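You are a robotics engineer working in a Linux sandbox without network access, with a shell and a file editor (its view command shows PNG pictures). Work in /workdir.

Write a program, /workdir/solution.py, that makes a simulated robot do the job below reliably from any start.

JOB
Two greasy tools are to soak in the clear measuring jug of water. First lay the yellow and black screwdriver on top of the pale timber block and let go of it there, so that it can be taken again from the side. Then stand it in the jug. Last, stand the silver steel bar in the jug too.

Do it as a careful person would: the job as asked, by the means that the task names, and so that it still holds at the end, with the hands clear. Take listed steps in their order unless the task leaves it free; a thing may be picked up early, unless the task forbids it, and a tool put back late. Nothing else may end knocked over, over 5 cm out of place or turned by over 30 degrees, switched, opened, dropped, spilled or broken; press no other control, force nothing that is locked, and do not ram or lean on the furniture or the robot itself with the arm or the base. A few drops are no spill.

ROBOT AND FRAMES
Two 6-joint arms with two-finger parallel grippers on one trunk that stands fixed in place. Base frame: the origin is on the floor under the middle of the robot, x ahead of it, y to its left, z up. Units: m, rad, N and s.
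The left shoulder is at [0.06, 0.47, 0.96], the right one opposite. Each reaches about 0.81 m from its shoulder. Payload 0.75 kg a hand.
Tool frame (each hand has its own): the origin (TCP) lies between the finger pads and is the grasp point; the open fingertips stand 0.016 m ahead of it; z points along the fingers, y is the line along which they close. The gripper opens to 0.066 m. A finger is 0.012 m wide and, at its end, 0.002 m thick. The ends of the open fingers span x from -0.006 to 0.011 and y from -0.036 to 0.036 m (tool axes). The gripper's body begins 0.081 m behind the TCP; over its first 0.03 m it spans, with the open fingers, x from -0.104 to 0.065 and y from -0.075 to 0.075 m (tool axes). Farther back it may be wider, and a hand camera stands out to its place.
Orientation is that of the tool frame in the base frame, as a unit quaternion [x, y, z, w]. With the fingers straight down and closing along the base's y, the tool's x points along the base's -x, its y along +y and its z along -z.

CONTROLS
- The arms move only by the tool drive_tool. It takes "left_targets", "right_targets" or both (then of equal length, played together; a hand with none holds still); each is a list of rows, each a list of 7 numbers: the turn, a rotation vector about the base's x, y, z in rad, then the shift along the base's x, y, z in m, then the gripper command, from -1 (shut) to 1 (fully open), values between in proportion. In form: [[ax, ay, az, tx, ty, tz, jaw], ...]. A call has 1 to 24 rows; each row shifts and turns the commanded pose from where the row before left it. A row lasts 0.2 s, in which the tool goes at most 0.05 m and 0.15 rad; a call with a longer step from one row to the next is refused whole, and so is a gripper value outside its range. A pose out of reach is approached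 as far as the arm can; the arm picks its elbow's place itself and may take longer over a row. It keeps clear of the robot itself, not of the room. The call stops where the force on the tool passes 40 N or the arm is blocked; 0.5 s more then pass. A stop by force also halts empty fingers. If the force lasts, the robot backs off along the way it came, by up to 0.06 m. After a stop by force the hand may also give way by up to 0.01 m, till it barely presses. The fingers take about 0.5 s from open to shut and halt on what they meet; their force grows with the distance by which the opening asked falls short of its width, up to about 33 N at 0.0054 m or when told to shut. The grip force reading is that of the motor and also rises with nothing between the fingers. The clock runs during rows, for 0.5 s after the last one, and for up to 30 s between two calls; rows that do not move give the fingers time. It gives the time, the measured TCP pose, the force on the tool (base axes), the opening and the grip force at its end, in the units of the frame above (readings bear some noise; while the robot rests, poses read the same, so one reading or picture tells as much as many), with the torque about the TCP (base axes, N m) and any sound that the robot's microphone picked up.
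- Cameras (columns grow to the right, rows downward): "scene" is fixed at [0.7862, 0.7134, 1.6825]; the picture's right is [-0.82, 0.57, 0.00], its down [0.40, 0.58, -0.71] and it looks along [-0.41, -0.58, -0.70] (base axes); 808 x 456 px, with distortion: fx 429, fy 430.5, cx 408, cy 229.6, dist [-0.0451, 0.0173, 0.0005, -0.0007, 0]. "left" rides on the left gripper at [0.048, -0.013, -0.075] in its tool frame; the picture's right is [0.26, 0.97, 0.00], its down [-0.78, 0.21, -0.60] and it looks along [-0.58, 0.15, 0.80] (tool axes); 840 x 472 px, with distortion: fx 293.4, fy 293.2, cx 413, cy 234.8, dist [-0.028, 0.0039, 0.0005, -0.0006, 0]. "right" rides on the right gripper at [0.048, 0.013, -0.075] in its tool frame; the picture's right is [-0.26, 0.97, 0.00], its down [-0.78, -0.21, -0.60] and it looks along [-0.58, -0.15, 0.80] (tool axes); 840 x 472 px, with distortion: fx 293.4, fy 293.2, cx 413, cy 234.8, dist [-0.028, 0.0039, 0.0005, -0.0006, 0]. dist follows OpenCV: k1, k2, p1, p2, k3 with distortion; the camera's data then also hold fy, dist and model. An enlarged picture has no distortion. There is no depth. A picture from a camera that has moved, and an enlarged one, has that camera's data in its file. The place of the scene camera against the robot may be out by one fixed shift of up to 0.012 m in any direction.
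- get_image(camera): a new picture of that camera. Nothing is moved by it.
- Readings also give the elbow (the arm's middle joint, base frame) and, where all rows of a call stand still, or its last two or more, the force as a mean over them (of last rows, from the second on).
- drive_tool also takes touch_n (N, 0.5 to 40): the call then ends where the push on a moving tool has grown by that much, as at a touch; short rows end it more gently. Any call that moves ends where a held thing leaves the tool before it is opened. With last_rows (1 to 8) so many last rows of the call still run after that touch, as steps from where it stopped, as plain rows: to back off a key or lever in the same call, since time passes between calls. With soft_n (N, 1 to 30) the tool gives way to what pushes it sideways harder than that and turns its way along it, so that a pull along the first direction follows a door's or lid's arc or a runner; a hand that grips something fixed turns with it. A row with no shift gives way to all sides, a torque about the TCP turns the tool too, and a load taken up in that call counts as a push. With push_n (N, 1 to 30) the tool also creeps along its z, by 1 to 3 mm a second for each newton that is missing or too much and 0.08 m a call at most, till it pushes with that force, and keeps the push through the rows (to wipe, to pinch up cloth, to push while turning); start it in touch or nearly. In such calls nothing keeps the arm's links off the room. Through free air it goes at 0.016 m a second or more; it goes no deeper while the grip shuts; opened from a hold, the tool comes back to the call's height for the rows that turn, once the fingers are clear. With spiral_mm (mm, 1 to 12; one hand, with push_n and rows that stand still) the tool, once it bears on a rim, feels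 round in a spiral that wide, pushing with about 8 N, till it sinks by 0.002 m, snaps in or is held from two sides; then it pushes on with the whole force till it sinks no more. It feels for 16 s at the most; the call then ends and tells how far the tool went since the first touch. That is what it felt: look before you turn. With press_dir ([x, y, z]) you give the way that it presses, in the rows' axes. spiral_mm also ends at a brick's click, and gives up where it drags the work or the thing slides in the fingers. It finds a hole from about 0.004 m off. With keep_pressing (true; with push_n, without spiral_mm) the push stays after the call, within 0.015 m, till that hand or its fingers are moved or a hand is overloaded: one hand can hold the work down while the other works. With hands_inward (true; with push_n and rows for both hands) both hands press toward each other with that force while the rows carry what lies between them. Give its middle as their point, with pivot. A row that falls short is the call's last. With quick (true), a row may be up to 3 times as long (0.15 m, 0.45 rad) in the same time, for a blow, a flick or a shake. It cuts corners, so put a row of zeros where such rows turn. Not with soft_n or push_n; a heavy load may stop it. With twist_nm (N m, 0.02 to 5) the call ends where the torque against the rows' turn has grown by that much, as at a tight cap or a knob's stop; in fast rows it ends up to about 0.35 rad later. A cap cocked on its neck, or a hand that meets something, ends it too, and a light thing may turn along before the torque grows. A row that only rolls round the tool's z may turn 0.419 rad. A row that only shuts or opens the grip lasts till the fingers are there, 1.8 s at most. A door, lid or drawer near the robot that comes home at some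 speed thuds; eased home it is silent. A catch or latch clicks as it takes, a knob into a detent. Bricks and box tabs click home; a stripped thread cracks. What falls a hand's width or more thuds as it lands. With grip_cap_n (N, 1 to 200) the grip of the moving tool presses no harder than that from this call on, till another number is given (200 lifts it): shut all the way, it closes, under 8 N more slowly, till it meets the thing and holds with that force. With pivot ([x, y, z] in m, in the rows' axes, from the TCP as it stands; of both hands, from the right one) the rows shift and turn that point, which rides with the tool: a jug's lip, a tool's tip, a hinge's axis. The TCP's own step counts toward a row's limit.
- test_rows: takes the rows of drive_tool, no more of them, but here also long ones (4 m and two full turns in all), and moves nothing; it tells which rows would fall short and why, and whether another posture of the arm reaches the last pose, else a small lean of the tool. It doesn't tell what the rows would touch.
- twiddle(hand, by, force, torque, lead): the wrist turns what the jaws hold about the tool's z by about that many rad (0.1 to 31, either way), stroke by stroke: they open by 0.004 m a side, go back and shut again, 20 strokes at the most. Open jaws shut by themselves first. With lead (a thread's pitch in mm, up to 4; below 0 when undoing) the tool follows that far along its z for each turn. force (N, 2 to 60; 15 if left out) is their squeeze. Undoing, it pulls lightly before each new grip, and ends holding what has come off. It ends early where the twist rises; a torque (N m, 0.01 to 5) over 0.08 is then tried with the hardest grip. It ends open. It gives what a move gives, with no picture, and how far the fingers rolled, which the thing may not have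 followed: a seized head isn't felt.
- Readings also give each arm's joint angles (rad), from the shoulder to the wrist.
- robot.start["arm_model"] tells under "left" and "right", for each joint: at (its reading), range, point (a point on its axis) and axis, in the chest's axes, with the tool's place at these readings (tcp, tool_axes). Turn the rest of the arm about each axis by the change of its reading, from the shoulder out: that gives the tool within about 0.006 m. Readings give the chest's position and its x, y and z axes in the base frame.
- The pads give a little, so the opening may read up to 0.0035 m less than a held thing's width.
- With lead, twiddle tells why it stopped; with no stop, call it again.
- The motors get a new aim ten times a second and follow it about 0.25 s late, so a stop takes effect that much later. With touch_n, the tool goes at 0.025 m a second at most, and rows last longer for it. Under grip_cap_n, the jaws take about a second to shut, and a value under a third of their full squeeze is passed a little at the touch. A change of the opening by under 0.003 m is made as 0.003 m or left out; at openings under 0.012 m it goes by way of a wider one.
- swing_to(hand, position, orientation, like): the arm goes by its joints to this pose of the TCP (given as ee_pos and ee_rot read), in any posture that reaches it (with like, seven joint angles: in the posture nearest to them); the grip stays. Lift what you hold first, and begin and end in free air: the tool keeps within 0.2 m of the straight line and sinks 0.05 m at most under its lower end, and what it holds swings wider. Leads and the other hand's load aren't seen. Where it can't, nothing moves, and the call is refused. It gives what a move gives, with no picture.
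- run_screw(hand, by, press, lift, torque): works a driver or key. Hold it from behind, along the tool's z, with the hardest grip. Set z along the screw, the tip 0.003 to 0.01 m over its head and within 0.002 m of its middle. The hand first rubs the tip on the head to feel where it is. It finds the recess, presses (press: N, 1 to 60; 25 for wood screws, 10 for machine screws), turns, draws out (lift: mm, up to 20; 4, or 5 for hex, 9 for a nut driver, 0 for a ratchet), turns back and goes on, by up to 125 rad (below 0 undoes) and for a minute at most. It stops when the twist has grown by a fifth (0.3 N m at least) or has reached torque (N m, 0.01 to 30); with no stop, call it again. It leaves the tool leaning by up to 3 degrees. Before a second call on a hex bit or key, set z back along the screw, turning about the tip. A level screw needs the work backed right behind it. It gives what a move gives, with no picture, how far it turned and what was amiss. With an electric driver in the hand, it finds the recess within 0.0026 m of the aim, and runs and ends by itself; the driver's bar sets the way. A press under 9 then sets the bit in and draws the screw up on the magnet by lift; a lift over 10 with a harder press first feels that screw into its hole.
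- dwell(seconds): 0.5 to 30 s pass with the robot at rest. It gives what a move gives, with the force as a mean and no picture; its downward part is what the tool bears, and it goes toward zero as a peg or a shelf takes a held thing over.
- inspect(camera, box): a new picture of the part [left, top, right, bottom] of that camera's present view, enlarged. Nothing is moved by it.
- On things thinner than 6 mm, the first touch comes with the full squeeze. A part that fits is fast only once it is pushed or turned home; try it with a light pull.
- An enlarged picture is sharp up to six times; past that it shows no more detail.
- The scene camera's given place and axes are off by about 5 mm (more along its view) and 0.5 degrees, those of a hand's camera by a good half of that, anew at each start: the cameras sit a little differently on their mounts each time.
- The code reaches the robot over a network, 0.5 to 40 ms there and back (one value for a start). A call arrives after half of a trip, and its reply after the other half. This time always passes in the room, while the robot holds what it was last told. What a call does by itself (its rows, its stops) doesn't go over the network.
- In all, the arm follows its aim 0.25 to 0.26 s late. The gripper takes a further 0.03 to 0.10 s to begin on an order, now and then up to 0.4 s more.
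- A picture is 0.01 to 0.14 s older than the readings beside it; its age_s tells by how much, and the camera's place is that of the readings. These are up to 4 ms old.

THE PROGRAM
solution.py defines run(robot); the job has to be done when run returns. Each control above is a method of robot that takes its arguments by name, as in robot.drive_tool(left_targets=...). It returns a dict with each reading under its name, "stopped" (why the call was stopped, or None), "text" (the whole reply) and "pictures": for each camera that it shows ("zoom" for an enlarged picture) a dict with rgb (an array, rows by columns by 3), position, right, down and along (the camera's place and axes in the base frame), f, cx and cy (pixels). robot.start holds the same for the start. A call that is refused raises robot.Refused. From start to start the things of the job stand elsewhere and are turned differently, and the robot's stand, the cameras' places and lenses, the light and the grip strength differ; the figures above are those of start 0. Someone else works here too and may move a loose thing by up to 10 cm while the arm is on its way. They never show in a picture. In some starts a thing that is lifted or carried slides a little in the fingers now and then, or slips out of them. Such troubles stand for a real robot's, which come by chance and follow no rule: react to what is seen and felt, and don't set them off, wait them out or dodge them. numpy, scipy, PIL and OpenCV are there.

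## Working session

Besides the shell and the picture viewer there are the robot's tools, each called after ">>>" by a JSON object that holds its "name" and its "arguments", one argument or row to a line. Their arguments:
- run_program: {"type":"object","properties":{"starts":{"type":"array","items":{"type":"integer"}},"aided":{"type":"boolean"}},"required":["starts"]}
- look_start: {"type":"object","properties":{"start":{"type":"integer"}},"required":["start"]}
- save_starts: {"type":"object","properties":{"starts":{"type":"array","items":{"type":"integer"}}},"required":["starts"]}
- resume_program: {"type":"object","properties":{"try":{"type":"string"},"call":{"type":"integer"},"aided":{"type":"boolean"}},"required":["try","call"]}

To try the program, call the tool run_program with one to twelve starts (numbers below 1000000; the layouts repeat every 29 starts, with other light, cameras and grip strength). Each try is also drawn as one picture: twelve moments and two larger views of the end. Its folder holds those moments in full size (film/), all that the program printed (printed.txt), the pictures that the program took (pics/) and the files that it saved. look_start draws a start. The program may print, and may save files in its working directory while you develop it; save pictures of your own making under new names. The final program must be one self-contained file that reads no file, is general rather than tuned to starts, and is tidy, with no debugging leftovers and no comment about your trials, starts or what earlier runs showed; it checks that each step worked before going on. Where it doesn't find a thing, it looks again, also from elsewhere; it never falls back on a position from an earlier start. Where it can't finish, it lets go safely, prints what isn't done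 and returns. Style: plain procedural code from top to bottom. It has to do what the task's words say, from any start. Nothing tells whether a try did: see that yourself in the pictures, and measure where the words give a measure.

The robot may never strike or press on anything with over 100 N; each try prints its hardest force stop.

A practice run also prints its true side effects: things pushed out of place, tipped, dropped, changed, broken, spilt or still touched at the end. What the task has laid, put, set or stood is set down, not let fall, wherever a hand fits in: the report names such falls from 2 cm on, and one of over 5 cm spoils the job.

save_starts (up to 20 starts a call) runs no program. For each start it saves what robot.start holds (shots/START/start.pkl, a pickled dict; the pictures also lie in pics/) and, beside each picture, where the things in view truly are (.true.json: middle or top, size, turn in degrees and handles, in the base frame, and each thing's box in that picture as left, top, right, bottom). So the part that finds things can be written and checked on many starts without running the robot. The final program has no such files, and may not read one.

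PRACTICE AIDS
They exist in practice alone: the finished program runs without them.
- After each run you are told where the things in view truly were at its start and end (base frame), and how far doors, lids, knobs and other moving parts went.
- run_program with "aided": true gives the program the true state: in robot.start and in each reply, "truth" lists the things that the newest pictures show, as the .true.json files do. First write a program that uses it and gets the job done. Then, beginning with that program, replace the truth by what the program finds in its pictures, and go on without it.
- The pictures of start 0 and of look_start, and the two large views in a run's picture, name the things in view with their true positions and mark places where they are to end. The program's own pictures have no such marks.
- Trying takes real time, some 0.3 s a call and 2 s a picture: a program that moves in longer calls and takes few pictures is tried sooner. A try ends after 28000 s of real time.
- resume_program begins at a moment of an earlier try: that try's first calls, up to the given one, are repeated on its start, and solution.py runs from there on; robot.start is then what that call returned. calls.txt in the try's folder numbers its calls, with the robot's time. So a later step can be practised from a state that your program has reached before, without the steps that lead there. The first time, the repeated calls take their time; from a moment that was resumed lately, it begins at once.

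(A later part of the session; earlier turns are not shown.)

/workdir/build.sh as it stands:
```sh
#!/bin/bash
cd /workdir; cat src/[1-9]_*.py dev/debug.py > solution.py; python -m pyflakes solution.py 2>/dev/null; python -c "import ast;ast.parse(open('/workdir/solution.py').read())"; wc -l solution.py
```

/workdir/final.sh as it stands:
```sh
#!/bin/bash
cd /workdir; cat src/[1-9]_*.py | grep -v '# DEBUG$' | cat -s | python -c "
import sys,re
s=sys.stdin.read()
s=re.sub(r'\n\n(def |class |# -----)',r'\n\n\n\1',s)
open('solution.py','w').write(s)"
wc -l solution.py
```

```bash
cd /workdir && sed -n 140,620p solution.py
```

```text
    return np.einsum("...ij,...j->...i", R, v)


def inverse(R):
    return np.swapaxes(R, -1, -2)


def turn(axis, angle):
    """Rotation matrices about the x, y or z axis (0, 1 or 2)."""
    i, j = (axis + 1) % 3, (axis + 2) % 3
    R = np.zeros(np.shape(angle) + (3, 3))
    R[..., axis, axis] = 1
    R[..., i, i] = R[..., j, j] = np.cos(angle)
    R[..., j, i], R[..., i, j] = np.sin(angle), -np.sin(angle)
    return R


def heading(yaw, dip=0.0):
    """Unit vectors of that yaw that dip below the level by that angle."""
    return np.stack(np.broadcast_arrays(np.cos(yaw) * np.cos(dip), np.sin(yaw) * np.cos(dip), -np.sin(dip)), -1)


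def yaw_of(v):
    return np.arctan2(v[..., 1], v[..., 0])


def facing(yaw, dip, roll):
    """Tool axes with the fingers along heading(yaw, dip); unrolled, the tool's x is on the underside."""
    return turn(2, yaw) @ turn(1, np.pi / 2 + dip) @ turn(2, roll)


def frame(first, second):
    """Axes of which the first is given and the second is as near as can be to the one given."""
    third = unit(np.cross(first, second))
    return np.stack(np.broadcast_arrays(first, np.cross(third, first), third), -1)


def grid(*values):
    """All combinations of the values, as one flat array for each."""
    return [g.ravel() for g in np.meshgrid(*values, indexing="ij")]


def spot(place, z=0.0):
    """The point at height z over a place (x, y, ...)."""
    return np.stack(np.broadcast_arrays(place[..., 0], place[..., 1], z), -1)


def from_local(place, points):
    """Points given about a place (x, y, yaw), in the base frame."""
    return points @ turn(2, place[2]).T + spot(place)


def to_local(place, points):
    return (points - spot(place)) @ turn(2, place[2])


def box_distance(points, box):
    """How far points are beyond the faces of a box."""
    x, y, z = (np.abs(points[..., k] - box[:, k].mean()) - np.ptp(box[:, k]) / 2 for k in range(3))
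    return np.maximum(np.maximum(x, y), z)


def segment_distance(points, a, b):
    offset = points - a
    along = dot(offset, unit(b - a))
    nearest = np.clip(along, 0, length(b - a))
    return np.sqrt(np.abs(dot(offset, offset) + nearest * (nearest - 2 * along)))


# ---------------------------------------------------------------- kinematics and clearance


def forward(hand, q):
    """TCP, tool axes and elbow for joint angles q."""
    upper = q[..., 1] + ELBOW_CRANK
    elbow = W.shoulder[hand] + UPPER_ARM * heading(q[..., 0], upper - np.pi / 2)
    fore = turn(2, q[..., 0]) @ turn(1, q[..., 1] + q[..., 2])
    R = fore @ turn(2, q[..., 3]) @ turn(1, q[..., 4]) @ turn(2, q[..., 5])
    return elbow + FOREARM * fore[..., 2] + WRIST_TO_TCP * R[..., 2], R, elbow


def joints_for(hand, p, R):
    """Joint angles for poses of the TCP; those out of reach come out with a straight elbow."""
    wrist = p - WRIST_TO_TCP * R[..., 2] - W.shoulder[hand]
    cosine = (dot(wrist, wrist) - UPPER_ARM ** 2 - FOREARM ** 2) / (2 * UPPER_ARM * FOREARM)
    bend = np.arccos(np.clip(cosine, -1, 1))
    upper = (np.arctan2(length(wrist[..., :2]), wrist[..., 2])
             - np.arctan2(FOREARM * np.sin(bend), UPPER_ARM + FOREARM * np.cos(bend)))
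    M = inverse(turn(2, yaw_of(wrist)) @ turn(1, upper + bend)) @ R
    return np.stack([yaw_of(wrist), upper - ELBOW_CRANK, bend + ELBOW_CRANK,
                     np.arctan2(M[..., 1, 2], M[..., 0, 2]), np.arccos(np.clip(M[..., 2, 2], -1, 1)),
                     np.arctan2(M[..., 2, 1], -M[..., 2, 0])], -1)


def joint_room(q):
    """How far the joints are inside their ranges, and from folding the camera bracket onto the forearm."""
    folded = 3.3 - 0.5 * np.abs(q[..., 5]) - q[..., 4]
    return np.minimum(np.minimum(q - JOINT_LOW, JOINT_HIGH - q).min(-1), folded)


def read_pose(hand):
    return np.array(W.reading[hand + "_ee_pos"]), Rotation.from_quat(W.reading[hand + "_ee_rot"]).as_matrix()


def read_joints(hand, p=None, R=None):
    """The joint angles as the motors read them, at present or for a pose that was read."""
    if p is None:
        p, R = read_pose(hand)
    return joints_for(hand, p - W.stated_shoulder[hand] + W.shoulder[hand], R)


def joints(hand):
    """The joint angles as they truly are."""
    return read_joints(hand) + W.offsets[hand]


def pose(hand):
    return forward(hand, joints(hand))[:2]


def opening(hand):
    return W.reading[hand + "_opening"]


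def finger_points(gap, depths):
    """Corners of the fingers' cross-sections in the tool frame, as (finger, corner, xyz)."""
    x0, x1, y0, y1 = (np.interp(-depths, -FINGER[:, 0], FINGER[:, k]) for k in range(1, 5))
    one = np.concatenate([np.stack([x, y + gap / 2, depths], -1) for x in (x0, x1) for y in (y0, y1)])
    return np.stack([one, one * [1, -1, 1]])


def middle_and_ends(name, lie):
    return lie[0] + np.outer((0, 1, -1), TOOLS[name].profile[0][-1] * lie[1])


def shifted_hold(lie, angle, slide=0.0):
    """A held tool's lie in the tool frame after it has turned about the pads and slid along itself."""
    direction = apply(turn(1, angle), lie[1])
    return PAD + apply(turn(1, angle), lie[0] - PAD) + np.asarray(slide)[..., None] * direction, direction


def tool_balls(name, lie):
    """Balls that cover a tool with this middle and direction."""
    along, radius = TOOLS[name].profile
    s = np.linspace(along[0] + 0.008, along[-1] - 0.004, 14)
    return np.c_[lie[0] + s[:, None] * lie[1], np.interp(s, along, radius)]


def jug_radius(z):
    return np.interp(z, (TABLE, JUG_RIM), JUG_RADII)


def spout_bulge(angle):
    """How far the rim stands out at that angle from the spout."""
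    return JUG_SPOUT * np.exp(-(angle / 0.42) ** 2)


def jug_distance(points):
    local = to_local(W.jug, points)
    section = np.stack([length(local[..., :2]), local[..., 2]], -1)
    wall = segment_distance(section, np.array([JUG_RADII[0], TABLE]), np.array([JUG_RADII[1], JUG_RIM]))
    return np.minimum(wall - 0.002, box_distance(local, JUG_HANDLE_BOX))


def tools_distance(points):
    """Distance to the tools that are not in a hand."""
    distance = np.full(points.shape[:-1], 1.0)
    for name, (middle, direction) in W.tools.items():
        for a, b, radius in TOOLS[name].rods:
            to_axis = segment_distance(points, middle + a * direction, middle + b * direction)
            distance = np.minimum(distance, to_axis - radius)
    return distance


def furniture_distance(points):
    return np.min([box_distance(points - spot(W.panel), box) for box in FURNITURE_BOXES], 0)


def room_distance(points, grace=0.0):
    """Distance to the nearest thing; table and block count as lower by grace."""
    raised = points + np.multiply.outer(grace, UP)
    found = [raised[..., 2] - TABLE, tools_distance(points)]
    if W.block is not None:
        found.append(box_distance(to_local(W.block, raised), BLOCK_BOX))
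    if W.panel is not None:
        found.append(furniture_distance(points))
    found.append(points[..., 2] - JUG_RIM if W.jug is None else jug_distance(points))
    return np.min(found, 0)


def parked(hand):
    """The posture in which an arm is out of the other arm's way and of the cameras' view."""
    yaw = 0.25 * np.sign(W.shoulder[hand][1])
    return joints_for(hand, W.shoulder[hand] + 0.24 * heading(yaw) + 0.2 * UP, facing(yaw, 1.3, 0.0))


def clearance(hand, q, gap, held=None, resting=False, other=parked):
    """Free space round an arm, its fingers and what they hold, for postures q.

    With resting, the fingertips and the held tool may lie on the table or on the block.
    The other arm counts as parked, or with other=joints as where it is now.
    """
    p, R, elbow = forward(hand, q)
    fingers = finger_points(gap, np.linspace(0.016, -0.074, 19 if resting else 7)).reshape(-1, 3)
    carried = tool_balls(*held) if held else np.zeros((0, 4))
    balls = np.concatenate([HAND_BALLS, np.c_[fingers, 0 * fingers[:, 0]], carried])
    grace = np.r_[0 * HAND_BALLS[:, 0], np.clip(fingers[:, 2] + 0.02, 0, 0.025), 0 * carried[:, 0] + 0.025]
    points = p[..., None, :] + balls[:, :3] @ inverse(R)
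    elbow, wrist = elbow[..., None, :], (p - WRIST_TO_TCP * R[..., 2])[..., None, :]
    shoulder = W.shoulder[hand]
    far_p, far_R, far_elbow = forward(OTHER[hand], other(OTHER[hand]))
    far_wrist = far_p - WRIST_TO_TCP * far_R[:, 2]
    found = [room_distance(points, grace * resting),
             segment_distance(points, shoulder - 0.13 * UP, shoulder - 0.03 * UP) - 0.075,
             segment_distance(points, shoulder, elbow) - 0.02,
             segment_distance(points, far_elbow, far_wrist) - 0.05,
             segment_distance(points, far_wrist, far_p - 0.08 * far_R[:, 2]) - 0.11]
    forearm = elbow + np.linspace(0, 0.8, 5)[:, None] * (wrist - elbow)
    return np.minimum((np.min(found, 0) - balls[:, 3]).min(-1), room_distance(forearm).min(-1) - 0.045)


# ---------------------------------------------------------------- moving


def friction_lag(hand, q, way):
    """By how much the joints come to rest off their aims after turning that way (+1 or -1)."""
    p, R, _ = forward(hand, q)
    lever = length((p - 0.1 * R[:, 2] - W.shoulder[hand])[:2])
    onward = np.array([-0.002, 0.026 * lever - 0.008, 0.001, -0.006, -0.001, -0.003])
    back = np.array([0.002, 0.078 * lever, 0.012, 0.006, 0.006, 0.003])
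    return np.where(way > 0, onward, back) + W.trim[hand]


def anchor(hand):
    """Give an arm a known aim where it stands, since rows count from the aim."""
    lag = np.mean([friction_lag(hand, joints(hand), way) for way in (1, -1)], 0)
    for aim in (read_joints(hand) - lag, read_joints(hand)):
        p, R, _ = forward(hand, aim)
        W.aim[hand] = aim
        try:
            W.reading = W.robot.swing_to(hand=hand, position=(p - W.shoulder[hand] + W.stated_shoulder[hand]).tolist(),
                                         orientation=Rotation.from_matrix(R).as_quat().tolist(),
                                         like=np.insert(aim, 2, 0).tolist())
            return
        except W.robot.Refused:
            continue


def send(hand, rows):
    """Play rows with the present grip. Tells whether they were stopped."""
    jaw = 2 * W.gap[hand] / FULL_OPENING - 1
    for first in range(0, len(rows), 24):
        targets = [[*map(float, row), float(jaw)] for row in rows[first:first + 24]]
        W.reading = W.robot.drive_tool(**{hand + "_targets": targets})
        if W.reading["stopped"]:
            for each in HANDS:
                anchor(each)
            return True
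    return False


def drive(hand, postures, speed):
    """Pass through postures, aiming ahead of the joints' friction. Tells whether it was stopped."""
    rows, q = [], joints(hand)
    for goal in postures:
        line = forward(hand, np.linspace(q, goal, 9))[0]
        travel = max(length(np.diff(line, axis=0)).sum(), 0.22 * np.abs(goal - q).max())
        W.way[hand] = np.where(np.abs(goal - q) > 0.0015, np.sign(goal - q), W.way[hand])
        for step in np.linspace(q, goal, int(travel / (0.2 * speed)) + 2)[1:]:
            aim = step - W.offsets[hand] - friction_lag(hand, step, W.way[hand])
            p, R, _ = forward(hand, np.array([W.aim[hand], aim]))
            row = np.r_[Rotation.from_matrix(R[1] @ R[0].T).as_rotvec(), p[1] - p[0]]
            parts = int(max(length(row[:3]) / 0.145, length(row[3:]) / 0.048)) + 1
            rows += [row / parts] * parts
            W.aim[hand] = aim
        q = goal
    stopped = send(hand, rows + [np.zeros(6)])
    check_grip()
    return stopped


def miss(hand, q):
    """How far the TCP is from where posture q has it."""
    return length(pose(hand)[0] - forward(hand, q)[0])


def settle(hand, q, within):
    """Work off what is left between the arm and posture q, in free air."""
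    for _ in range(4):
        if miss(hand, q) < within:
            return
        W.trim[hand] = np.clip(W.trim[hand] + 0.5 * (joints(hand) - q), -0.015, 0.015)
        drive(hand, [q], 0.04)


def grip(hand, gap):
    """Set the fingers that far apart; 0 shuts them."""
    if gap == W.gap[hand] == FULL_OPENING:
        return
    W.gap[hand] = gap
    for _ in range(3):
        if not send(hand, [np.zeros(6)] * 2):
            return


def straight(hand, q, shift, steps=4):
    """Postures that shift the tool along a straight line from postures q on."""
    p, R, _ = forward(hand, q)
    shifts = np.linspace(0, 1, steps + 1)[1:, None] * np.asarray(shift)[..., None, :]
    return joints_for(hand, p[..., None, :] + shifts, R[..., None, :, :])


def fall_risk(hand, path, held):
    """How bad a fall of the held tool would be at each posture of a path."""
    p, R, _ = forward(hand, path)
    middle = p + apply(R, held[1][0])
    to_edge = (middle[..., :2] - W.panel[:2] - TABLE_AREA[0]).min(-1)
    to_furniture = furniture_distance(spot(middle, TABLE))
    return middle[..., 2] - TABLE + 2 * np.maximum(0.12 - to_edge, 0) + 2 * np.maximum(0.1 - to_furniture, 0)


def route(hand, start, goal, held=None):
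    """Postures that lead to the goal through free space, or None."""
    gap = max(opening(hand), W.gap[hand])
    ends = clearance(hand, np.array([start, goal]), gap, held, other=joints)
    best, best_cost = None, np.inf
    for spread in (0.0, 0.1, 0.25, 0.5, 0.8):
        count = 120 if spread else 1
        stray = W.random.normal(size=(count, 1, 6)) + 0.5 * W.random.normal(size=(count, 2, 6))
        vias = np.linspace(start, goal, 5)[[1, 3]] + spread * stray * [0.7, 0.7, 1, 1.5, 1.5, 1.5]
        vias = np.clip(vias, np.minimum(JOINT_LOW, start), np.maximum(JOINT_HIGH, start))
        knots = [np.tile(start, (count, 1)), vias[:, 0], vias[:, 1], np.tile(goal, (count, 1))]
        path = np.concatenate([np.linspace(a, b, n, axis=1) for a, b, n in zip(knots, knots[1:], (9, 16, 9))], 1)
        steps = length(np.diff(forward(hand, path)[0], axis=1)) + 0.05 * length(np.diff(path, axis=1))
        gone = np.c_[np.zeros(count), np.cumsum(steps, 1)]
        needed = np.minimum(np.minimum(ends[0] + 0.3 * gone, ends[1] + 0.3 * (gone[:, -1:] - gone)) - 0.004, 0.025)
        cost = gone[:, -1] + (4 * fall_risk(hand, path, held).mean(1) if held else 0)
        for k in np.argsort(cost):
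            if cost[k] < best_cost and (clearance(hand, path[k], gap, held, other=joints) > needed[k]).all():
                best, best_cost = [*vias[k], goal], cost[k]
        if best and (not held or spread >= 0.25):
            break
    return best


def travel(hand, goal, speed=0.15):
    """Go to a posture through free space."""
    W.trim[hand] = np.zeros(6)
    for _ in range(3):
        way = route(hand, joints(hand), goal, W.held.get(hand))
        if way is None:
            raise Trouble("there is no free way for the %s arm" % hand)
        stopped = drive(hand, way, speed)
        if not stopped and miss(hand, goal) < 0.015:
            return
        anchor(hand)
    raise Trouble("the %s arm does not get where it should" % hand)


def check_grip():
    """See that what is held is still between the fingers."""
    for hand in W.held:
        if opening(hand) < 0.003:
            name = W.held.pop(hand)[0]
            W.last_seen[name] = spot(pose(hand)[0], TABLE)
            raise Trouble("the %s slipped out of the fingers" % name)


def park(*hands):
    for hand in hands:
        if np.abs(joints(hand) - parked(hand)).max() > 0.12:
            travel(hand, parked(hand))


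# ---------------------------------------------------------------- pictures


def picture_axes(picture):
    return np.stack([picture["right"], picture["down"], picture["along"]], 1)


def corrected_mount(camera):
    """Place and axes of a camera: in the base frame for the scene's, in the tool frame for a hand's."""
    place, axes = W.mount[camera]
    return place + W.fixes[camera][:3], Rotation.from_rotvec(W.fixes[camera][3:]).as_matrix() @ axes


def camera_pose(camera, readings):
    """Place and axes of a camera at these readings of the arms' joints."""
    place, axes = corrected_mount(camera)
    if camera == "scene":
        return place, axes
    p, R, _ = forward(camera, readings[camera] + W.offsets[camera])
    return p + R @ place, R @ axes


def outline_of(view, corners):
    return cv2.convexHull(project(view, corners).reshape(-1, 2).astype(np.int32))


def place_view(view):
    """Give a view its camera's calibrated pose, and for each pixel the depth up to which the robot leaves it free."""
    view.place, view.axes = camera_pose(view.camera, view.joints)
    ring = heading(np.arange(0, 6.2, 0.52)) @ view.axes.T
    parts = []
    for hand in HANDS:
        p, R, elbow = forward(hand, view.joints[hand] + W.offsets[hand])
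        for depths in (FINGER[:2, 0], FINGER[1:, 0]):
            parts += [corners for corners in p + finger_points(view.gaps[hand], depths) @ R.T
                      if hand == view.camera or depth_of(view, corners).min() > 0.02]
        if hand != view.camera:
            links = np.linspace([W.shoulder[hand] - 0.1 * UP, elbow], [elbow, p - WRIST_TO_TCP * R[:, 2]], 12)
            centres = np.concatenate([p + HAND_BALLS[:, :3] @ R.T, links.reshape(-1, 3)])
            radii = np.r_[HAND_BALLS[:, 3], np.full(24, 0.035)]
            parts += [centre + radius * ring for centre, radius in zip(centres, radii) if depth_of(view, centre) > 0.06]
    free = np.full(view.rgb.shape[:2], 3, np.float32)
    for corners in sorted(parts, key=lambda part: -depth_of(view, part).min()):
        cv2.fillConvexPoly(free, outline_of(view, corners), depth_of(view, corners).min())
    view.free = cv2.erode(free, np.ones((7, 7), np.uint8), borderValue=0)
    return view


def ramp(values, zero, one):
    return np.clip((values - zero) / (one - zero), 0, 1)


def tints(rgb):
    """Red against green and green against blue, whatever the brightness."""
    return -np.diff(np.log(rgb.astype(np.float32) + 10), axis=-1)


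def colour_cast(rgb):
    """The tints that grey things have in a camera's pictures."""
    tint = tints(rgb)[(rgb.min(-1) > 50) & (rgb.max(-1) < 245)]
    return np.median(tint[tint.sum(1) < np.percentile(tint.sum(1), 25) + 0.2], 0)


def add_colours(view):
    """Give a view maps, from 0 to 1, of the colours that things are told by."""
    view.light = view.rgb.astype(np.float32) / 255
    view.edges, view.busy = edge_maps(view.light)
    view.tint = cv2.GaussianBlur(tints(view.rgb), (0, 0), 0.8) - W.cast[view.camera]
    red, green = view.tint[..., 0], view.tint[..., 1]
    view.yellow = ramp(green, 0.33, 0.5) * ramp(np.abs(red - 0.1), 0.3, 0.2)
    view.dark = ramp(view.light.max(-1), 0.7, 0.4) * ramp(length(view.tint), 0.35, 0.2)
    # Glare bleaches the wood and the colour cast alike; what is plain white may be wood or not.
    glare = ramp(view.light[..., 1], 0.88, 1.0)
    warmth = (red + green + glare * W.cast[view.camera].sum()) * (1 + 2 * glare)
    pale = ramp(green, 0.55, 0.4) * ramp(red, 0.5, 0.35) * ramp(red, -0.08, 0.0)
    view.wood = np.maximum(ramp(warmth, 0.1, 0.25) * pale, 0.5 * ramp(view.light[..., 1], 0.98, 1.0))
    return view


def edge_maps(light):
    """The direction of edges, as vectors of twice their angle and up to 1 long, and their strength from 0 to 1."""
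    soft = cv2.GaussianBlur(light, (0, 0), 0.8)
    gx, gy = cv2.Sobel(soft, -1, 1, 0), cv2.Sobel(soft, -1, 0, 1)
    xx, xy, yy = dot(gx, gx), dot(gx, gy), dot(gy, gy)
    tensor = cv2.GaussianBlur(np.stack([yy - xx, -2 * xy, xx + yy], -1), (0, 0), 1.2)
    faint = 0.004 + 5 * np.percentile(tensor[..., 2][(light.max(-1) > 0.3) & (light.max(-1) < 0.95)], 30)
    return tensor[..., :2] / (tensor[..., 2:] + faint), ramp(np.log1p(tensor[..., 2] / faint), 0.2, 4.5)


def make_view(camera, picture):
    view = SimpleNamespace(camera=camera, rgb=np.asarray(picture["rgb"]), dist=picture.get("dist"),
                           focal=np.array([picture["f"], picture.get("fy", picture["f"])]),
                           middle=np.array([picture["cx"], picture["cy"]]),
                           joints={hand: read_joints(hand) for hand in HANDS},
                           gaps={hand: opening(hand) for hand in HANDS})
    if camera != "scene":
        R = picture_axes(picture) @ W.mount[camera][1].T
        view.joints[camera] = read_joints(camera, picture["position"] - R @ W.mount[camera][0], R)
    return place_view(view)


def depth_of(view, points):
    return (points - view.place) @ view.axes[:, 2]


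def project(view, points):
    """Pixels at which points appear."""
```

```bash
cd /workdir && cat src/9_flow.py
```

```text
# ---------------------------------------------------------------- taking and setting down


def check_still_there(hand, name, lie):
    """See that the tool still lies where the hand is about to grip it."""
    W.tag = "pregrasp " + name  # DEBUG
    score = score_near(look(hand), name, lie, 0.1)
    report("pregrasp", name, lie, score)  # DEBUG
    if score < 0.3:
        score = max(score, score_near(look("scene", lie[0]), name, lie, 0.45) - 0.15)
        report("pregrasp scene", name, lie, score)  # DEBUG
    # A tool that was missed here and then found at the same place only shows poorly from this side.
    if score < min([0.3] + [0.6 * poor for place, poor in W.missed if length(place - lie[0]) < 0.005]):
        W.missed.append((lie[0], score))
        raise Trouble("the %s is no longer where it was" % name)


def take(plan):
    """Grip a lying tool as planned and lift it."""
    hand, name, tool = plan.hand, plan.name, TOOLS[plan.name]
    note("take", hand, name, "cost %.1f" % plan.cost, plan.held[1])  # DEBUG
    if plan.cost > TOO_DEAR:
        raise Trouble("the %s lies where no hand can grip it" % name)
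    park(OTHER[hand])
    travel(hand, plan.approach[0])
    grip(hand, tool.gap)
    for postures, within in ((plan.approach[1:3], 0.0025), (plan.approach[3:], 0.004)):
        check_still_there(hand, name, plan.lie)
        if drive(hand, postures, 0.05):
            raise Trouble("the fingers met something on the way to the %s" % name)
        settle(hand, postures[-1], within)
    note("at grasp", 1000 * (pose(hand)[0] - forward(hand, plan.approach[-1])[0]), W.reading[hand + "_ft_force"])  # DEBUG
    if miss(hand, plan.approach[-1]) > 0.007:
        raise Trouble("the fingers do not get round the %s" % name)
    grip(hand, 0.0)
    p, R = pose(hand)
    middle, direction = (plan.lie[0] - p) @ R * [1, 0, 1], unit(plan.lie[1] @ R * [1, 0, 1])
    note("gripped", opening(hand), middle, direction, W.reading[hand + "_ft_force"])  # DEBUG
    if not tool.widths[0] < opening(hand) < tool.widths[1]:
        raise Trouble("the fingers missed the %s" % name)
    W.held[hand] = (name, (middle, direction))
    del W.tools[name]
    drive(hand, plan.lift, 0.04)
    check_hold(hand)


def lower(hand, postures):
    """Go down through the postures; after a stop near the end, go on toward an end that is a little higher."""
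    for short in (0.0, 0.004, 0.008):
        passed = np.argmin(miss(hand, postures)) + 1
        end = straight(hand, postures[-1], short * UP)[-1]
        drive(hand, [*postures[passed:-1], end], 0.045)
        if miss(hand, end) < 0.009:
            return
        if miss(hand, end) > 0.07:
            break
    drive(hand, postures[np.argmin(miss(hand, postures))::-1], 0.05)
    raise Trouble("the %s met something on its way down" % W.held[hand][0])


def set_down(planner):
    """Carry the held tool to where the planner puts it, lower it and let go. Tells whether there was a way."""
    hand, (name, _) = next(iter(W.held.items()))
    before = None
    for _ in range(5):
        plan = planner(hand, W.held[hand])
        note("set_down", name, "cost %.1f" % plan.cost, plan.lie, getattr(W, "choice", ""))  # DEBUG
        if plan.cost > TOO_DEAR:
            return False
        above = plan.approach[0]
        if before is None or clearance(hand, above, plan.gap, W.held[hand], other=joints) < 0.015:
            before = watch(hand, above)
        travel(hand, above, 0.08)
        settle(hand, above, 0.005)
        if not check_hold(hand, before):
            break
    else:
        raise Trouble("the %s keeps sliding in the fingers" % name)
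    park(OTHER[hand])
    check_places()
    lower(hand, plan.approach)
    note("at release", 1000 * (pose(hand)[0] - forward(hand, plan.approach[-1])[0]), W.reading[hand + "_ft_force"])  # DEBUG
    W.tag = "release " + name; look("scene", plan.lie[0]); report("before release", name, plan.lie, 0)  # DEBUG
    del W.held[hand]
    W.tools[name], W.last_seen[name] = plan.lie, plan.lie[0]
    grip(hand, plan.gap)
    drive(hand, plan.retreat, 0.05)
    return True


def lay_aside():
    """Lay a held tool where it is best taken anew."""
    if W.held and not set_down(plan_laying_aside):
        raise Trouble("there is no place to lay the tool down")


def let_go():
    """Lower a held tool straight down as far as there is room, and open the fingers there."""
    for hand, held in list(W.held.items()):
        down = straight(hand, joints(hand), (TABLE - pose(hand)[0][2]) * UP, 60)
        free = (joint_room(down) > 0) & (clearance(hand, down, opening(hand), held, other=joints) > 0)
        down = down[np.logical_and.accumulate(free)]
        drive(hand, down, 0.04)
        del W.held[hand]
        grip(hand, TOOLS[held[0]].gap)
        drive(hand, down[::-1], 0.05)


# ---------------------------------------------------------------- the steps of the job


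def lay_on_block(name):
    """Lay a tool on the block, and see that it lies there."""
    for _ in range(3):
        if not W.held:
            take(plan_top_grasp(name, locate(name)))
        if set_down(lambda hand, held: plan_laying(hand, held, block_lies(name))):
            W.fresh = locate(name, jug_hand())
            if W.fresh[0][2] < BLOCK_TOP:
                raise Trouble("the %s did not stay on the block" % name)
            return
        lay_aside()
    raise Trouble("no grip brings the %s onto the block" % name)


def stand_in_jug(name):
    """Take a tool from the side, stand it in the jug, and see that it stands there."""
    if not W.held and length(W.last_seen[name][:2] - W.jug[:2]) < 0.1 and stands_in_jug(name):
        return
    for _ in range(4):
        if not W.held:
            lie, W.fresh = W.fresh or locate(name, jug_hand()), None
            plan = plan_side_grasp(name, lie)
            if plan.cost > TOO_DEAR:
                take(plan_top_grasp(name, lie))
                lay_aside()
                continue
            take(plan)
        if set_down(plan_standing):
            if not stands_in_jug(name):
                raise Trouble("the %s is not to be seen in the jug" % name)
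            return
        lay_aside()
    raise Trouble("no grip brings the %s into the jug" % name)


def recover():
    """After a trouble: open the empty hands, draw back from what is near, and see how a held tool lies."""
    W.fresh = None
    W.reading = W.robot.dwell(seconds=0.5)
    check_grip()
    for hand in HANDS:
        if hand not in W.held:
            grip(hand, min(max(opening(hand), W.gap[hand]) + 0.014, FULL_OPENING))
        if clearance(hand, joints(hand), opening(hand), W.held.get(hand)) < 0.015:
            away = straight(hand, joints(hand), 0.02 * UP - 0.05 * pose(hand)[1][:, 2])
            drive(hand, away[joint_room(away) > -0.1], 0.05)
    for hand in list(W.held):
        check_hold(hand)


def attempt(step, *arguments):
    """Do a step, and begin it anew after a trouble. Gives the last trouble if it never worked."""
    trouble, patience = None, 9
    while patience > 0:
        try:
            if trouble:
                recover()
            step(*arguments)
            return None
        except (Trouble, W.robot.Refused) as caught:
            trouble = caught
            patience -= 3 if isinstance(caught, NotFound) else 1
            note("TROUBLE", caught)  # DEBUG
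            print("trouble:", str(caught)[:80])  # DEBUG
    return trouble


def take_stock(robot):
    """Take over the robot's first readings."""
    start = robot.start
    W.__dict__.clear()
    W.robot, W.reading, W.random = robot, start, np.random.default_rng(0)
    W.block = W.panel = W.jug = W.fresh = None
    W.tools, W.held, W.missed, W.jug_views = {}, {}, [], []
    W.shoulder = {hand: np.add(start["chest position"], start["arm_model"][hand]["point"][1]) for hand in HANDS}
    W.stated_shoulder = dict(W.shoulder)
    W.last_seen = {name: spot(W.shoulder[hand] * 0.6, TABLE) + 0.4 * heading(0.0) for name, hand in zip(TOOLS, HANDS)}
    W.offsets = {hand: np.zeros(6) for hand in HANDS}
    W.trim = {hand: np.zeros(6) for hand in HANDS}
    W.way = {hand: np.ones(6) for hand in HANDS}
    W.aim = {hand: read_joints(hand) for hand in HANDS}
    W.gap = {hand: FULL_OPENING for hand in HANDS}
    W.fixes = {camera: np.zeros(6) for camera in HANDS + ("scene",)}
    W.mount, W.cast = {}, {}
    for camera in W.fixes:
        p, R = read_pose(camera) if camera in HANDS else (np.zeros(3), np.eye(3))
        picture = start["pictures"][camera]
        W.mount[camera] = (R.T @ (picture["position"] - p), R.T @ picture_axes(picture))
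        W.cast[camera] = colour_cast(np.asarray(picture["rgb"]))
    W.whole = {camera: make_view(camera, start["pictures"][camera]) for camera in W.fixes}


def run(robot):
    take_stock(robot)
    steps = [("finding the block and the jug", survey),
             ("laying the screwdriver on the block", lay_on_block, "screwdriver"),
             ("standing the screwdriver in the jug", stand_in_jug, "screwdriver"),
             ("standing the bar in the jug", stand_in_jug, "bar")]
    for k, (_, *step) in enumerate(steps):
        trouble = attempt(*step)
        if trouble:
            print("Not done: %s (%s)." % (", ".join(left[0] for left in steps[k:]), trouble))
            break
    if attempt(lay_aside):
        attempt(let_go)
    trouble = attempt(park, *HANDS)
    if trouble:
        print("Not done: clearing the hands (%s)." % trouble)
```

```bash
cd /workdir && grep -n "DEBUG" src/3_motion.py; ./build.sh; cat dev/notes.sh
```

```text
26:            note("anchor refused", hand)  # DEBUG
37:            note("STOP", hand, W.reading["stopped"][:200], pose(hand)[0], W.reading[hand + "_ft_force"])  # DEBUG
72:        note("  settle", 1000 * (pose(hand)[0] - forward(hand, q)[0]).round(4), "dq", (1000 * (joints(hand) - q)).round(), "way", W.way[hand], "trim", (1000 * W.trim[hand]).round().ravel())  # DEBUG
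137:        note("travel", hand, "miss %.1f" % (1000 * miss(hand, goal)), goal)  # DEBUG
1839 solution.py
#!/bin/bash
# usage: notes.sh pattern rundirs...
pat=$1; shift
for r in "$@"; do echo "== $r"; grep -E "$pat" $r/notes.txt | sed "s/'size': \[[^]]*\], //; s/, 'handles.*//; s/'foot_top_z'://; s/array//g; s/  */ /g" | cut -c1-200; done
```

>>> {"name": "run_program", "arguments": {
  "starts": [1003],
  "aided": true
}}

```text
start 1003: the program ran to its end; ended at 390 s after 173 calls; force stops 0; side effects: none; picture: runs/028_start1003/film.png
truly, at the start (base frame, m): cross screwdriver middle [0.433, 0.217, 0.875], turned -43.0 degrees; small pale timber block middle [0.356, -0.028, 0.92], turned -73.0 degrees; measuring jug middle [0.656, -0.117, 0.932], turned 52.0 degrees; extension bar middle [0.392, -0.293, 0.869], turned 12.0 degrees; conveyor start button middle [0.582, 0.27, 0.929], slid to -0.0 (shut 0.0, open 0.004)
truly, at the end (base frame, m): cross screwdriver middle [0.644, -0.136, 0.953], turned 39.0 degrees; small pale timber block middle [0.356, -0.028, 0.92], turned -73.0 degrees; measuring jug middle [0.656, -0.117, 0.932], turned 52.0 degrees; extension bar middle [0.614, -0.124, 0.937], turned 49.0 degrees; conveyor start button middle [0.582, 0.27, 0.929], slid to -0.0 (shut 0.0, open 0.004)
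truly, parts that move: conveyor start button slides from 0 (shut) to 4 (open) mm: -0 at the start, -0 to -0 on the way, -0 at the end; conveyor stop button slides from 0 (shut) to 4 (open) mm: -0 at the start, -0 to -0 on the way, -0 at the end; jog button slides from 0 (shut) to 4 (open) mm: -0 at the start, -0 to -0 on the way, -0 at the end; counter zero button slides from 0 (shut) to 4 (open) mm: -0 at the start, -0 to -0 on the way, -0 at the end; line main switch turns from 0 (shut) to 90 (open) degrees: 90 at the start, 90 to 90 on the way, 90 at the end; speed dial turns from 0 (shut) to 100 (open) degrees: 50 at the start, 50 to 50 on the way, 50 at the end; conveyor emergency stop slides from 0 (shut) to 8 (open) mm: 0 at the start, 0 to 0 on the way, 0 at the end; loading table right drawer slides from 0 (shut) to 340 (open) mm: 0 at the start, 0 to 0 on the way, 0 at the end
trouble: the screwdriver slipped out of the fingers
```

```bash
cd /workdir && cat > solution.py <<'E'
def run(robot):
    s = robot.start
    print(s["text"][:1500])
    r = robot.dwell(seconds=0.5)
    print(r["right_ft_force"], r["right_ee_pos"], r["right_opening"])
    r = robot.get_image(camera="right")
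    r = robot.inspect(camera="scene", box=[220, 230, 440, 410])
    for t in r.get("truth", []):
        if any(k in t["name"] for k in ("bar", "screwd", "jug")): print(t)
    r = robot.get_image(camera="left")
E
```

```text
(no output)
```

>>> {"name": "resume_program", "arguments": {
  "try": "runs/027_start1003",
  "call": 141,
  "aided": true
}}

```text
start 1003: the program ran to its end; ended at 311 s after 4 calls; force stops 2, the hardest at 40 N; side effects: none; picture: runs/029_start1003/film.png
truly, at the start (base frame, m): cross screwdriver middle [0.433, 0.217, 0.875], turned -43.0 degrees; small pale timber block middle [0.356, -0.028, 0.92], turned -73.0 degrees; measuring jug middle [0.656, -0.117, 0.932], turned 52.0 degrees; extension bar middle [0.392, -0.293, 0.869], turned 12.0 degrees; conveyor start button middle [0.582, 0.27, 0.929], slid to -0.0 (shut 0.0, open 0.004)
truly, at the end (base frame, m): cross screwdriver middle [0.642, -0.138, 0.95], turned 48.0 degrees; small pale timber block middle [0.356, -0.028, 0.92], turned -73.0 degrees; measuring jug middle [0.656, -0.117, 0.932], turned 52.0 degrees; extension bar middle [0.652, -0.113, 0.93], turned -35.0 degrees; conveyor emergency stop middle [0.68, 0.092, 0.951], slid to 0.0 (shut 0.0, open 0.008); line main switch middle [0.588, 0.092, 0.932], turned to 90.0 degrees (shut 0.0, open 90.0); sponge middle [0.87, -0.13, 0.876]; rubber stamp middle [0.85, 0.01, 0.899], turned -80.0 degrees; counter zero button middle [0.582, 0.144, 0.929], slid to -0.0 (shut 0.0, open 0.004); speed dial middle [0.667, 0.16, 0.933], turned to 50.0 degrees (shut 0.0, open 100.0); jog button middle [0.582, 0.186, 0.929], slid to -0.0 (shut 0.0, open 0.004); batch card middle [0.82, 0.145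, 0.86], turned -86.0 degrees; spray bottle middle [0.98, -0.27, 0.995], turned 110.0 degrees; ink pad middle [0.99, -0.03, 0.868], turned -90.0 degrees; conveyor stop button middle [0.582, 0.228, 0.929], slid to -0.0 (shut 0.0, open 0.004); conveyor start button middle [0.582, 0.27, 0.929], slid to -0.0 (shut 0.0, open 0.004)
truly, parts that move: conveyor start button slides from 0 (shut) to 4 (open) mm: -0 at the start, -0 to -0 on the way, -0 at the end; conveyor stop button slides from 0 (shut) to 4 (open) mm: -0 at the start, -0 to -0 on the way, -0 at the end; jog button slides from 0 (shut) to 4 (open) mm: -0 at the start, -0 to -0 on the way, -0 at the end; counter zero button slides from 0 (shut) to 4 (open) mm: -0 at the start, -0 to -0 on the way, -0 at the end; line main switch turns from 0 (shut) to 90 (open) degrees: 90 at the start, 90 to 90 on the way, 90 at the end; speed dial turns from 0 (shut) to 100 (open) degrees: 50 at the start, 50 to 50 on the way, 50 at the end; conveyor emergency stop slides from 0 (shut) to 8 (open) mm: 0 at the start, 0 to 0 on the way, 0 at the end; loading table right drawer slides from 0 (shut) to 340 (open) mm: 0 at the start, 0 to 0 on the way, 0 at the end
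clock: 310.1
left_ee_pos: [0.2977, 0.5241, 1.1607]
left_ee_rot: [-0.144, 0.979, -0.005, 0.144]
left_ft_force: [-1.3, 1.6, -0.4]
left_moment: [-0.14, 0.07, -0.09]
left_opening: 0.0655
left_gripper_force: 0.0
left_joint angles: [-0.258, -0.511, 0.0, 1.737, 0.04, 1.63, 0.042]
left_elbow: [-0.0319, 0.446, 1.251]
right_ee_pos: [0.6615, -0.1149, 1.0231]
right_ee_rot: [0.831, 0.397, 0.379, -0.092]
right_ft_force: [-30.5, -17.0, -8.7]
right_moment: [0.08, -0.11, 0.0]
right_opening: 0.0309
right_gripper_force: 0.1
right_joint angles: [0.496, 0.817, 0.0, 0.62, 0.171, 0.918, 2.698]
right_elbow: [0.2879, -0.347, 1.1219]
right joints allow a turn about the tool's z of: [0.349, -5.76]
chest position: [0.0001, 0.0001, 0.96]
chest axes: [[1.0, 0.0, 0.0], [0.0, 1.0, 0.0], [0.0, 0.0, 1.0]]
stops so far: 2, the hardest at 40 N
stopped in row 6 (right hand): the force on the tool passed its limit at 40 N (the readings are from after the stop); the commanded pose is now the measured one
[-22.3, -12.3, -5.5] [0.6616, -0.1146, 1.0227] 0.0309
{'name': 'cross screwdriver', 'centre': [0.642, -0.138, 0.95], 'size': [0.204, 0.034, 0.031], 'yaw': 48.0, 'tilt': 90, 'foot_top_z': [0.856, 1.045], 'handles': [[0.621, -0.161, 0.998]]}
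{'name': 'measuring jug', 'centre': [0.656, -0.117, 0.932], 'size': [0.173, 0.12, 0.145], 'yaw': 52.0, 'tilt': 0, 'foot_top_z': [0.86, 1.005], 'handles': [[0.706, -0.054, 0.94]]}
{'name': 'extension bar', 'centre': [0.652, -0.113, 0.93], 'size': [0.15, 0.018, 0.019], 'yaw': -35.0, 'tilt': 89, 'foot_top_z': [0.862, 0.998]}
```

>>> {"name": "resume_program", "arguments": {
  "try": "runs/027_start1003",
  "call": 115,
  "aided": true
}}

```text
start 1003: the program ran to its end; ended at 250 s after 4 calls; force stops 1, the hardest at 40 N; side effects: none; picture: runs/030_start1003/film.png
truly, at the start (base frame, m): cross screwdriver middle [0.433, 0.217, 0.875], turned -43.0 degrees; small pale timber block middle [0.356, -0.028, 0.92], turned -73.0 degrees; measuring jug middle [0.656, -0.117, 0.932], turned 52.0 degrees; extension bar middle [0.392, -0.293, 0.869], turned 12.0 degrees; conveyor start button middle [0.582, 0.27, 0.929], slid to -0.0 (shut 0.0, open 0.004)
truly, at the end (base frame, m): cross screwdriver middle [0.643, -0.138, 0.95], turned 47.0 degrees; small pale timber block middle [0.356, -0.028, 0.92], turned -73.0 degrees; measuring jug middle [0.656, -0.117, 0.932], turned 52.0 degrees; extension bar middle [0.393, -0.294, 0.869], turned 13.0 degrees
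truly, parts that move: conveyor start button slides from 0 (shut) to 4 (open) mm: -0 at the start, -0 to -0 on the way, -0 at the end; conveyor stop button slides from 0 (shut) to 4 (open) mm: -0 at the start, -0 to -0 on the way, -0 at the end; jog button slides from 0 (shut) to 4 (open) mm: -0 at the start, -0 to -0 on the way, -0 at the end; counter zero button slides from 0 (shut) to 4 (open) mm: -0 at the start, -0 to -0 on the way, -0 at the end; line main switch turns from 0 (shut) to 90 (open) degrees: 90 at the start, 90 to 90 on the way, 90 at the end; speed dial turns from 0 (shut) to 100 (open) degrees: 50 at the start, 50 to 50 on the way, 50 at the end; conveyor emergency stop slides from 0 (shut) to 8 (open) mm: 0 at the start, 0 to 0 on the way, 0 at the end; loading table right drawer slides from 0 (shut) to 340 (open) mm: 0 at the start, 0 to 0 on the way, 0 at the end
clock: 248.7
left_ee_pos: [0.2936, 0.528, 1.1626]
left_ee_rot: [-0.144, 0.979, -0.002, 0.143]
left_ft_force: [-1.0, 1.7, -0.3]
left_mean force: [3.16, 0.87, 0.91]
left_moment: [-0.11, 0.05, -0.06]
left_opening: 0.0655
left_gripper_force: 0.0
left_joint angles: [-0.278, -0.517, 0.0, 1.733, 0.04, 1.642, 0.023]
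left_elbow: [-0.033, 0.4438, 1.2502]
right_ee_pos: [0.3262, -0.3014, 0.88]
right_ee_rot: [-0.147, 0.947, 0.019, 0.285]
right_ft_force: [2.4, -1.0, -0.8]
right_mean force: [-19.54, -8.89, 12.18]
right_moment: [0.36, 0.0, 0.17]
right_opening: 0.0272
right_gripper_force: 0.0
right_joint angles: [0.737, -0.164, 0.0, 2.55, -0.873, 0.361, 1.196]
right_elbow: [0.0672, -0.463, 1.266]
right joints allow a turn about the tool's z of: [1.745, -4.189]
chest position: [0.0001, 0.0001, 0.96]
chest axes: [[1.0, 0.0, 0.0], [0.0, 1.0, 0.0], [0.0, 0.0, 1.0]]
stops so far: 1, the hardest at 40 N
stopped in row 1 (right hand): the force on the tool passed its limit at 40 N (the readings are from after the stop); the commanded pose is now the measured one
[3.1, 0.5, -0.9] [0.3261, -0.3014, 0.88] 0.0272
{'name': 'cross screwdriver', 'centre': [0.643, -0.138, 0.95], 'size': [0.204, 0.034, 0.031], 'yaw': 47.0, 'tilt': 89, 'foot_top_z': [0.856, 1.045], 'handles': [[0.621, -0.161, 0.997]]}
{'name': 'measuring jug', 'centre': [0.656, -0.117, 0.932], 'size': [0.173, 0.12, 0.145], 'yaw': 52.0, 'tilt': 0, 'foot_top_z': [0.86, 1.005], 'handles': [[0.706, -0.054, 0.94]]}
{'name': 'extension bar', 'centre': [0.393, -0.294, 0.869], 'size': [0.15, 0.018, 0.019], 'yaw': 13.0, 'tilt': 0, 'foot_top_z': [0.86, 0.879]}
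```

```bash
cd /workdir && cp keep/final_027.py solution.py; ls runs/029_start1003/pics runs/030_start1003/pics | grep png; python - <<'E'
from PIL import Image
import glob
ims=[]
for r in ("029","030"):
    fs=sorted(glob.glob(f"/workdir/runs/{r}_start1003/pics/*.png"))
    print(fs[-3:])
    ims+= [Image.open(f).convert("RGB") for f in fs[-3:-1]]
W=Image.new("RGB",(1500,900))
for k,im in enumerate(ims):
    im.thumbnail((750,450)); W.paste(im,((k%2)*750,(k//2)*450))
import os
if os.path.exists("/workdir/pics/a.png"): os.remove("/workdir/pics/a.png")
W.save("/workdir/pics/a.png")
E
```

```text
175_right.png
176_zoom.png
177_left.png
145_right.png
146_zoom.png
147_left.png
['/workdir/runs/029_start1003/pics/175_right.png', '/workdir/runs/029_start1003/pics/176_zoom.png', '/workdir/runs/029_start1003/pics/177_left.png']
['/workdir/runs/030_start1003/pics/145_right.png', '/workdir/runs/030_start1003/pics/146_zoom.png', '/workdir/runs/030_start1003/pics/147_left.png']
```

View /workdir/pics/a.png

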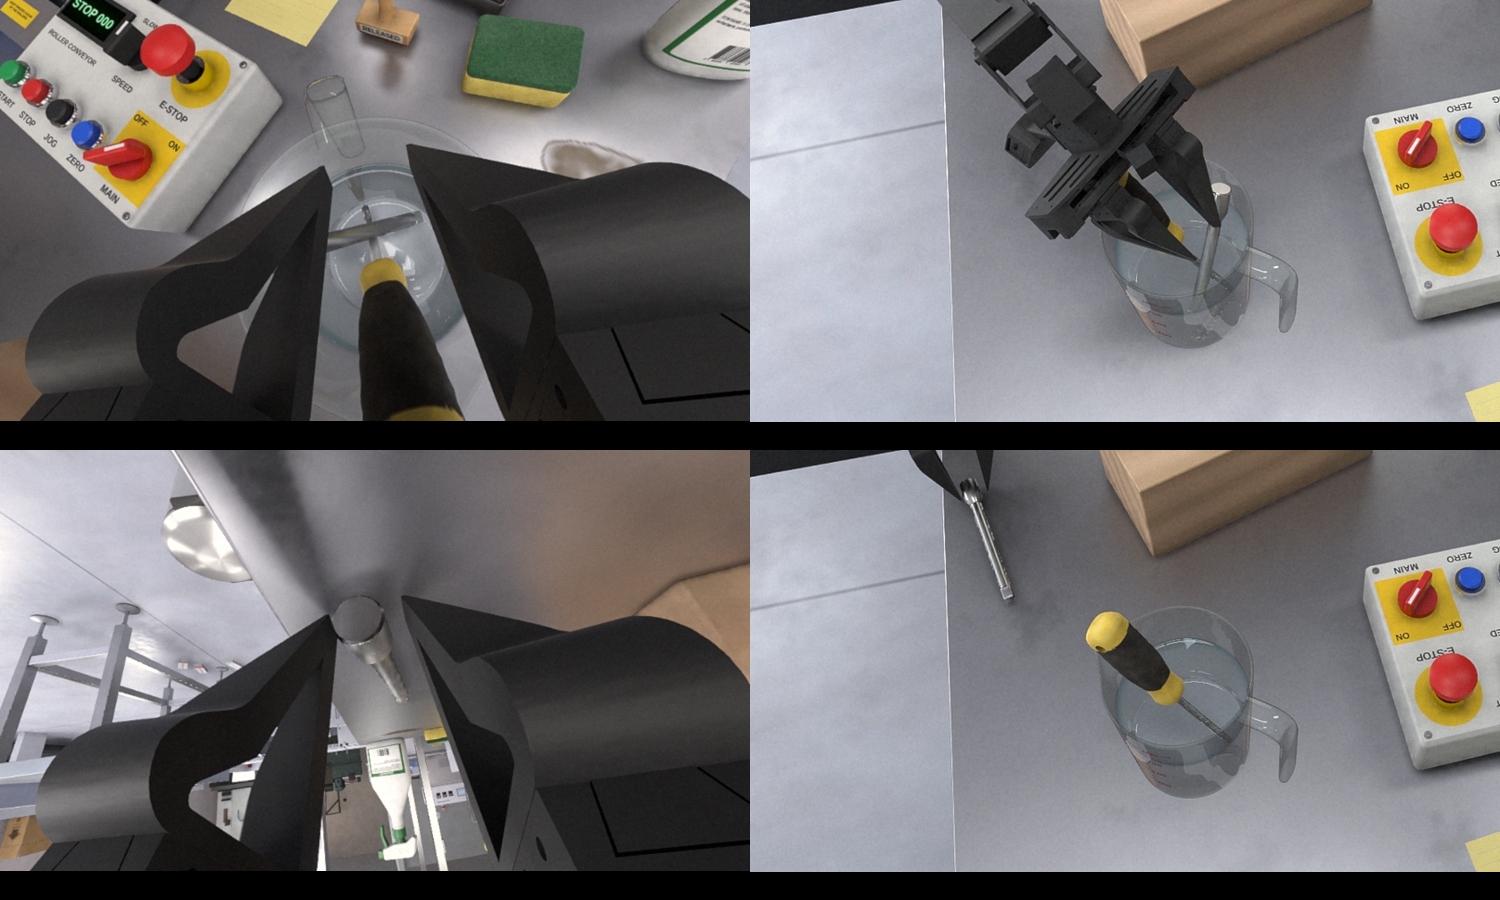

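```bash
cd /workdir && ./final.sh && md5sum solution.py
```

```text
1762 solution.py
e4100600cb6a4d9690a2d8c2794e51ca  solution.py
```

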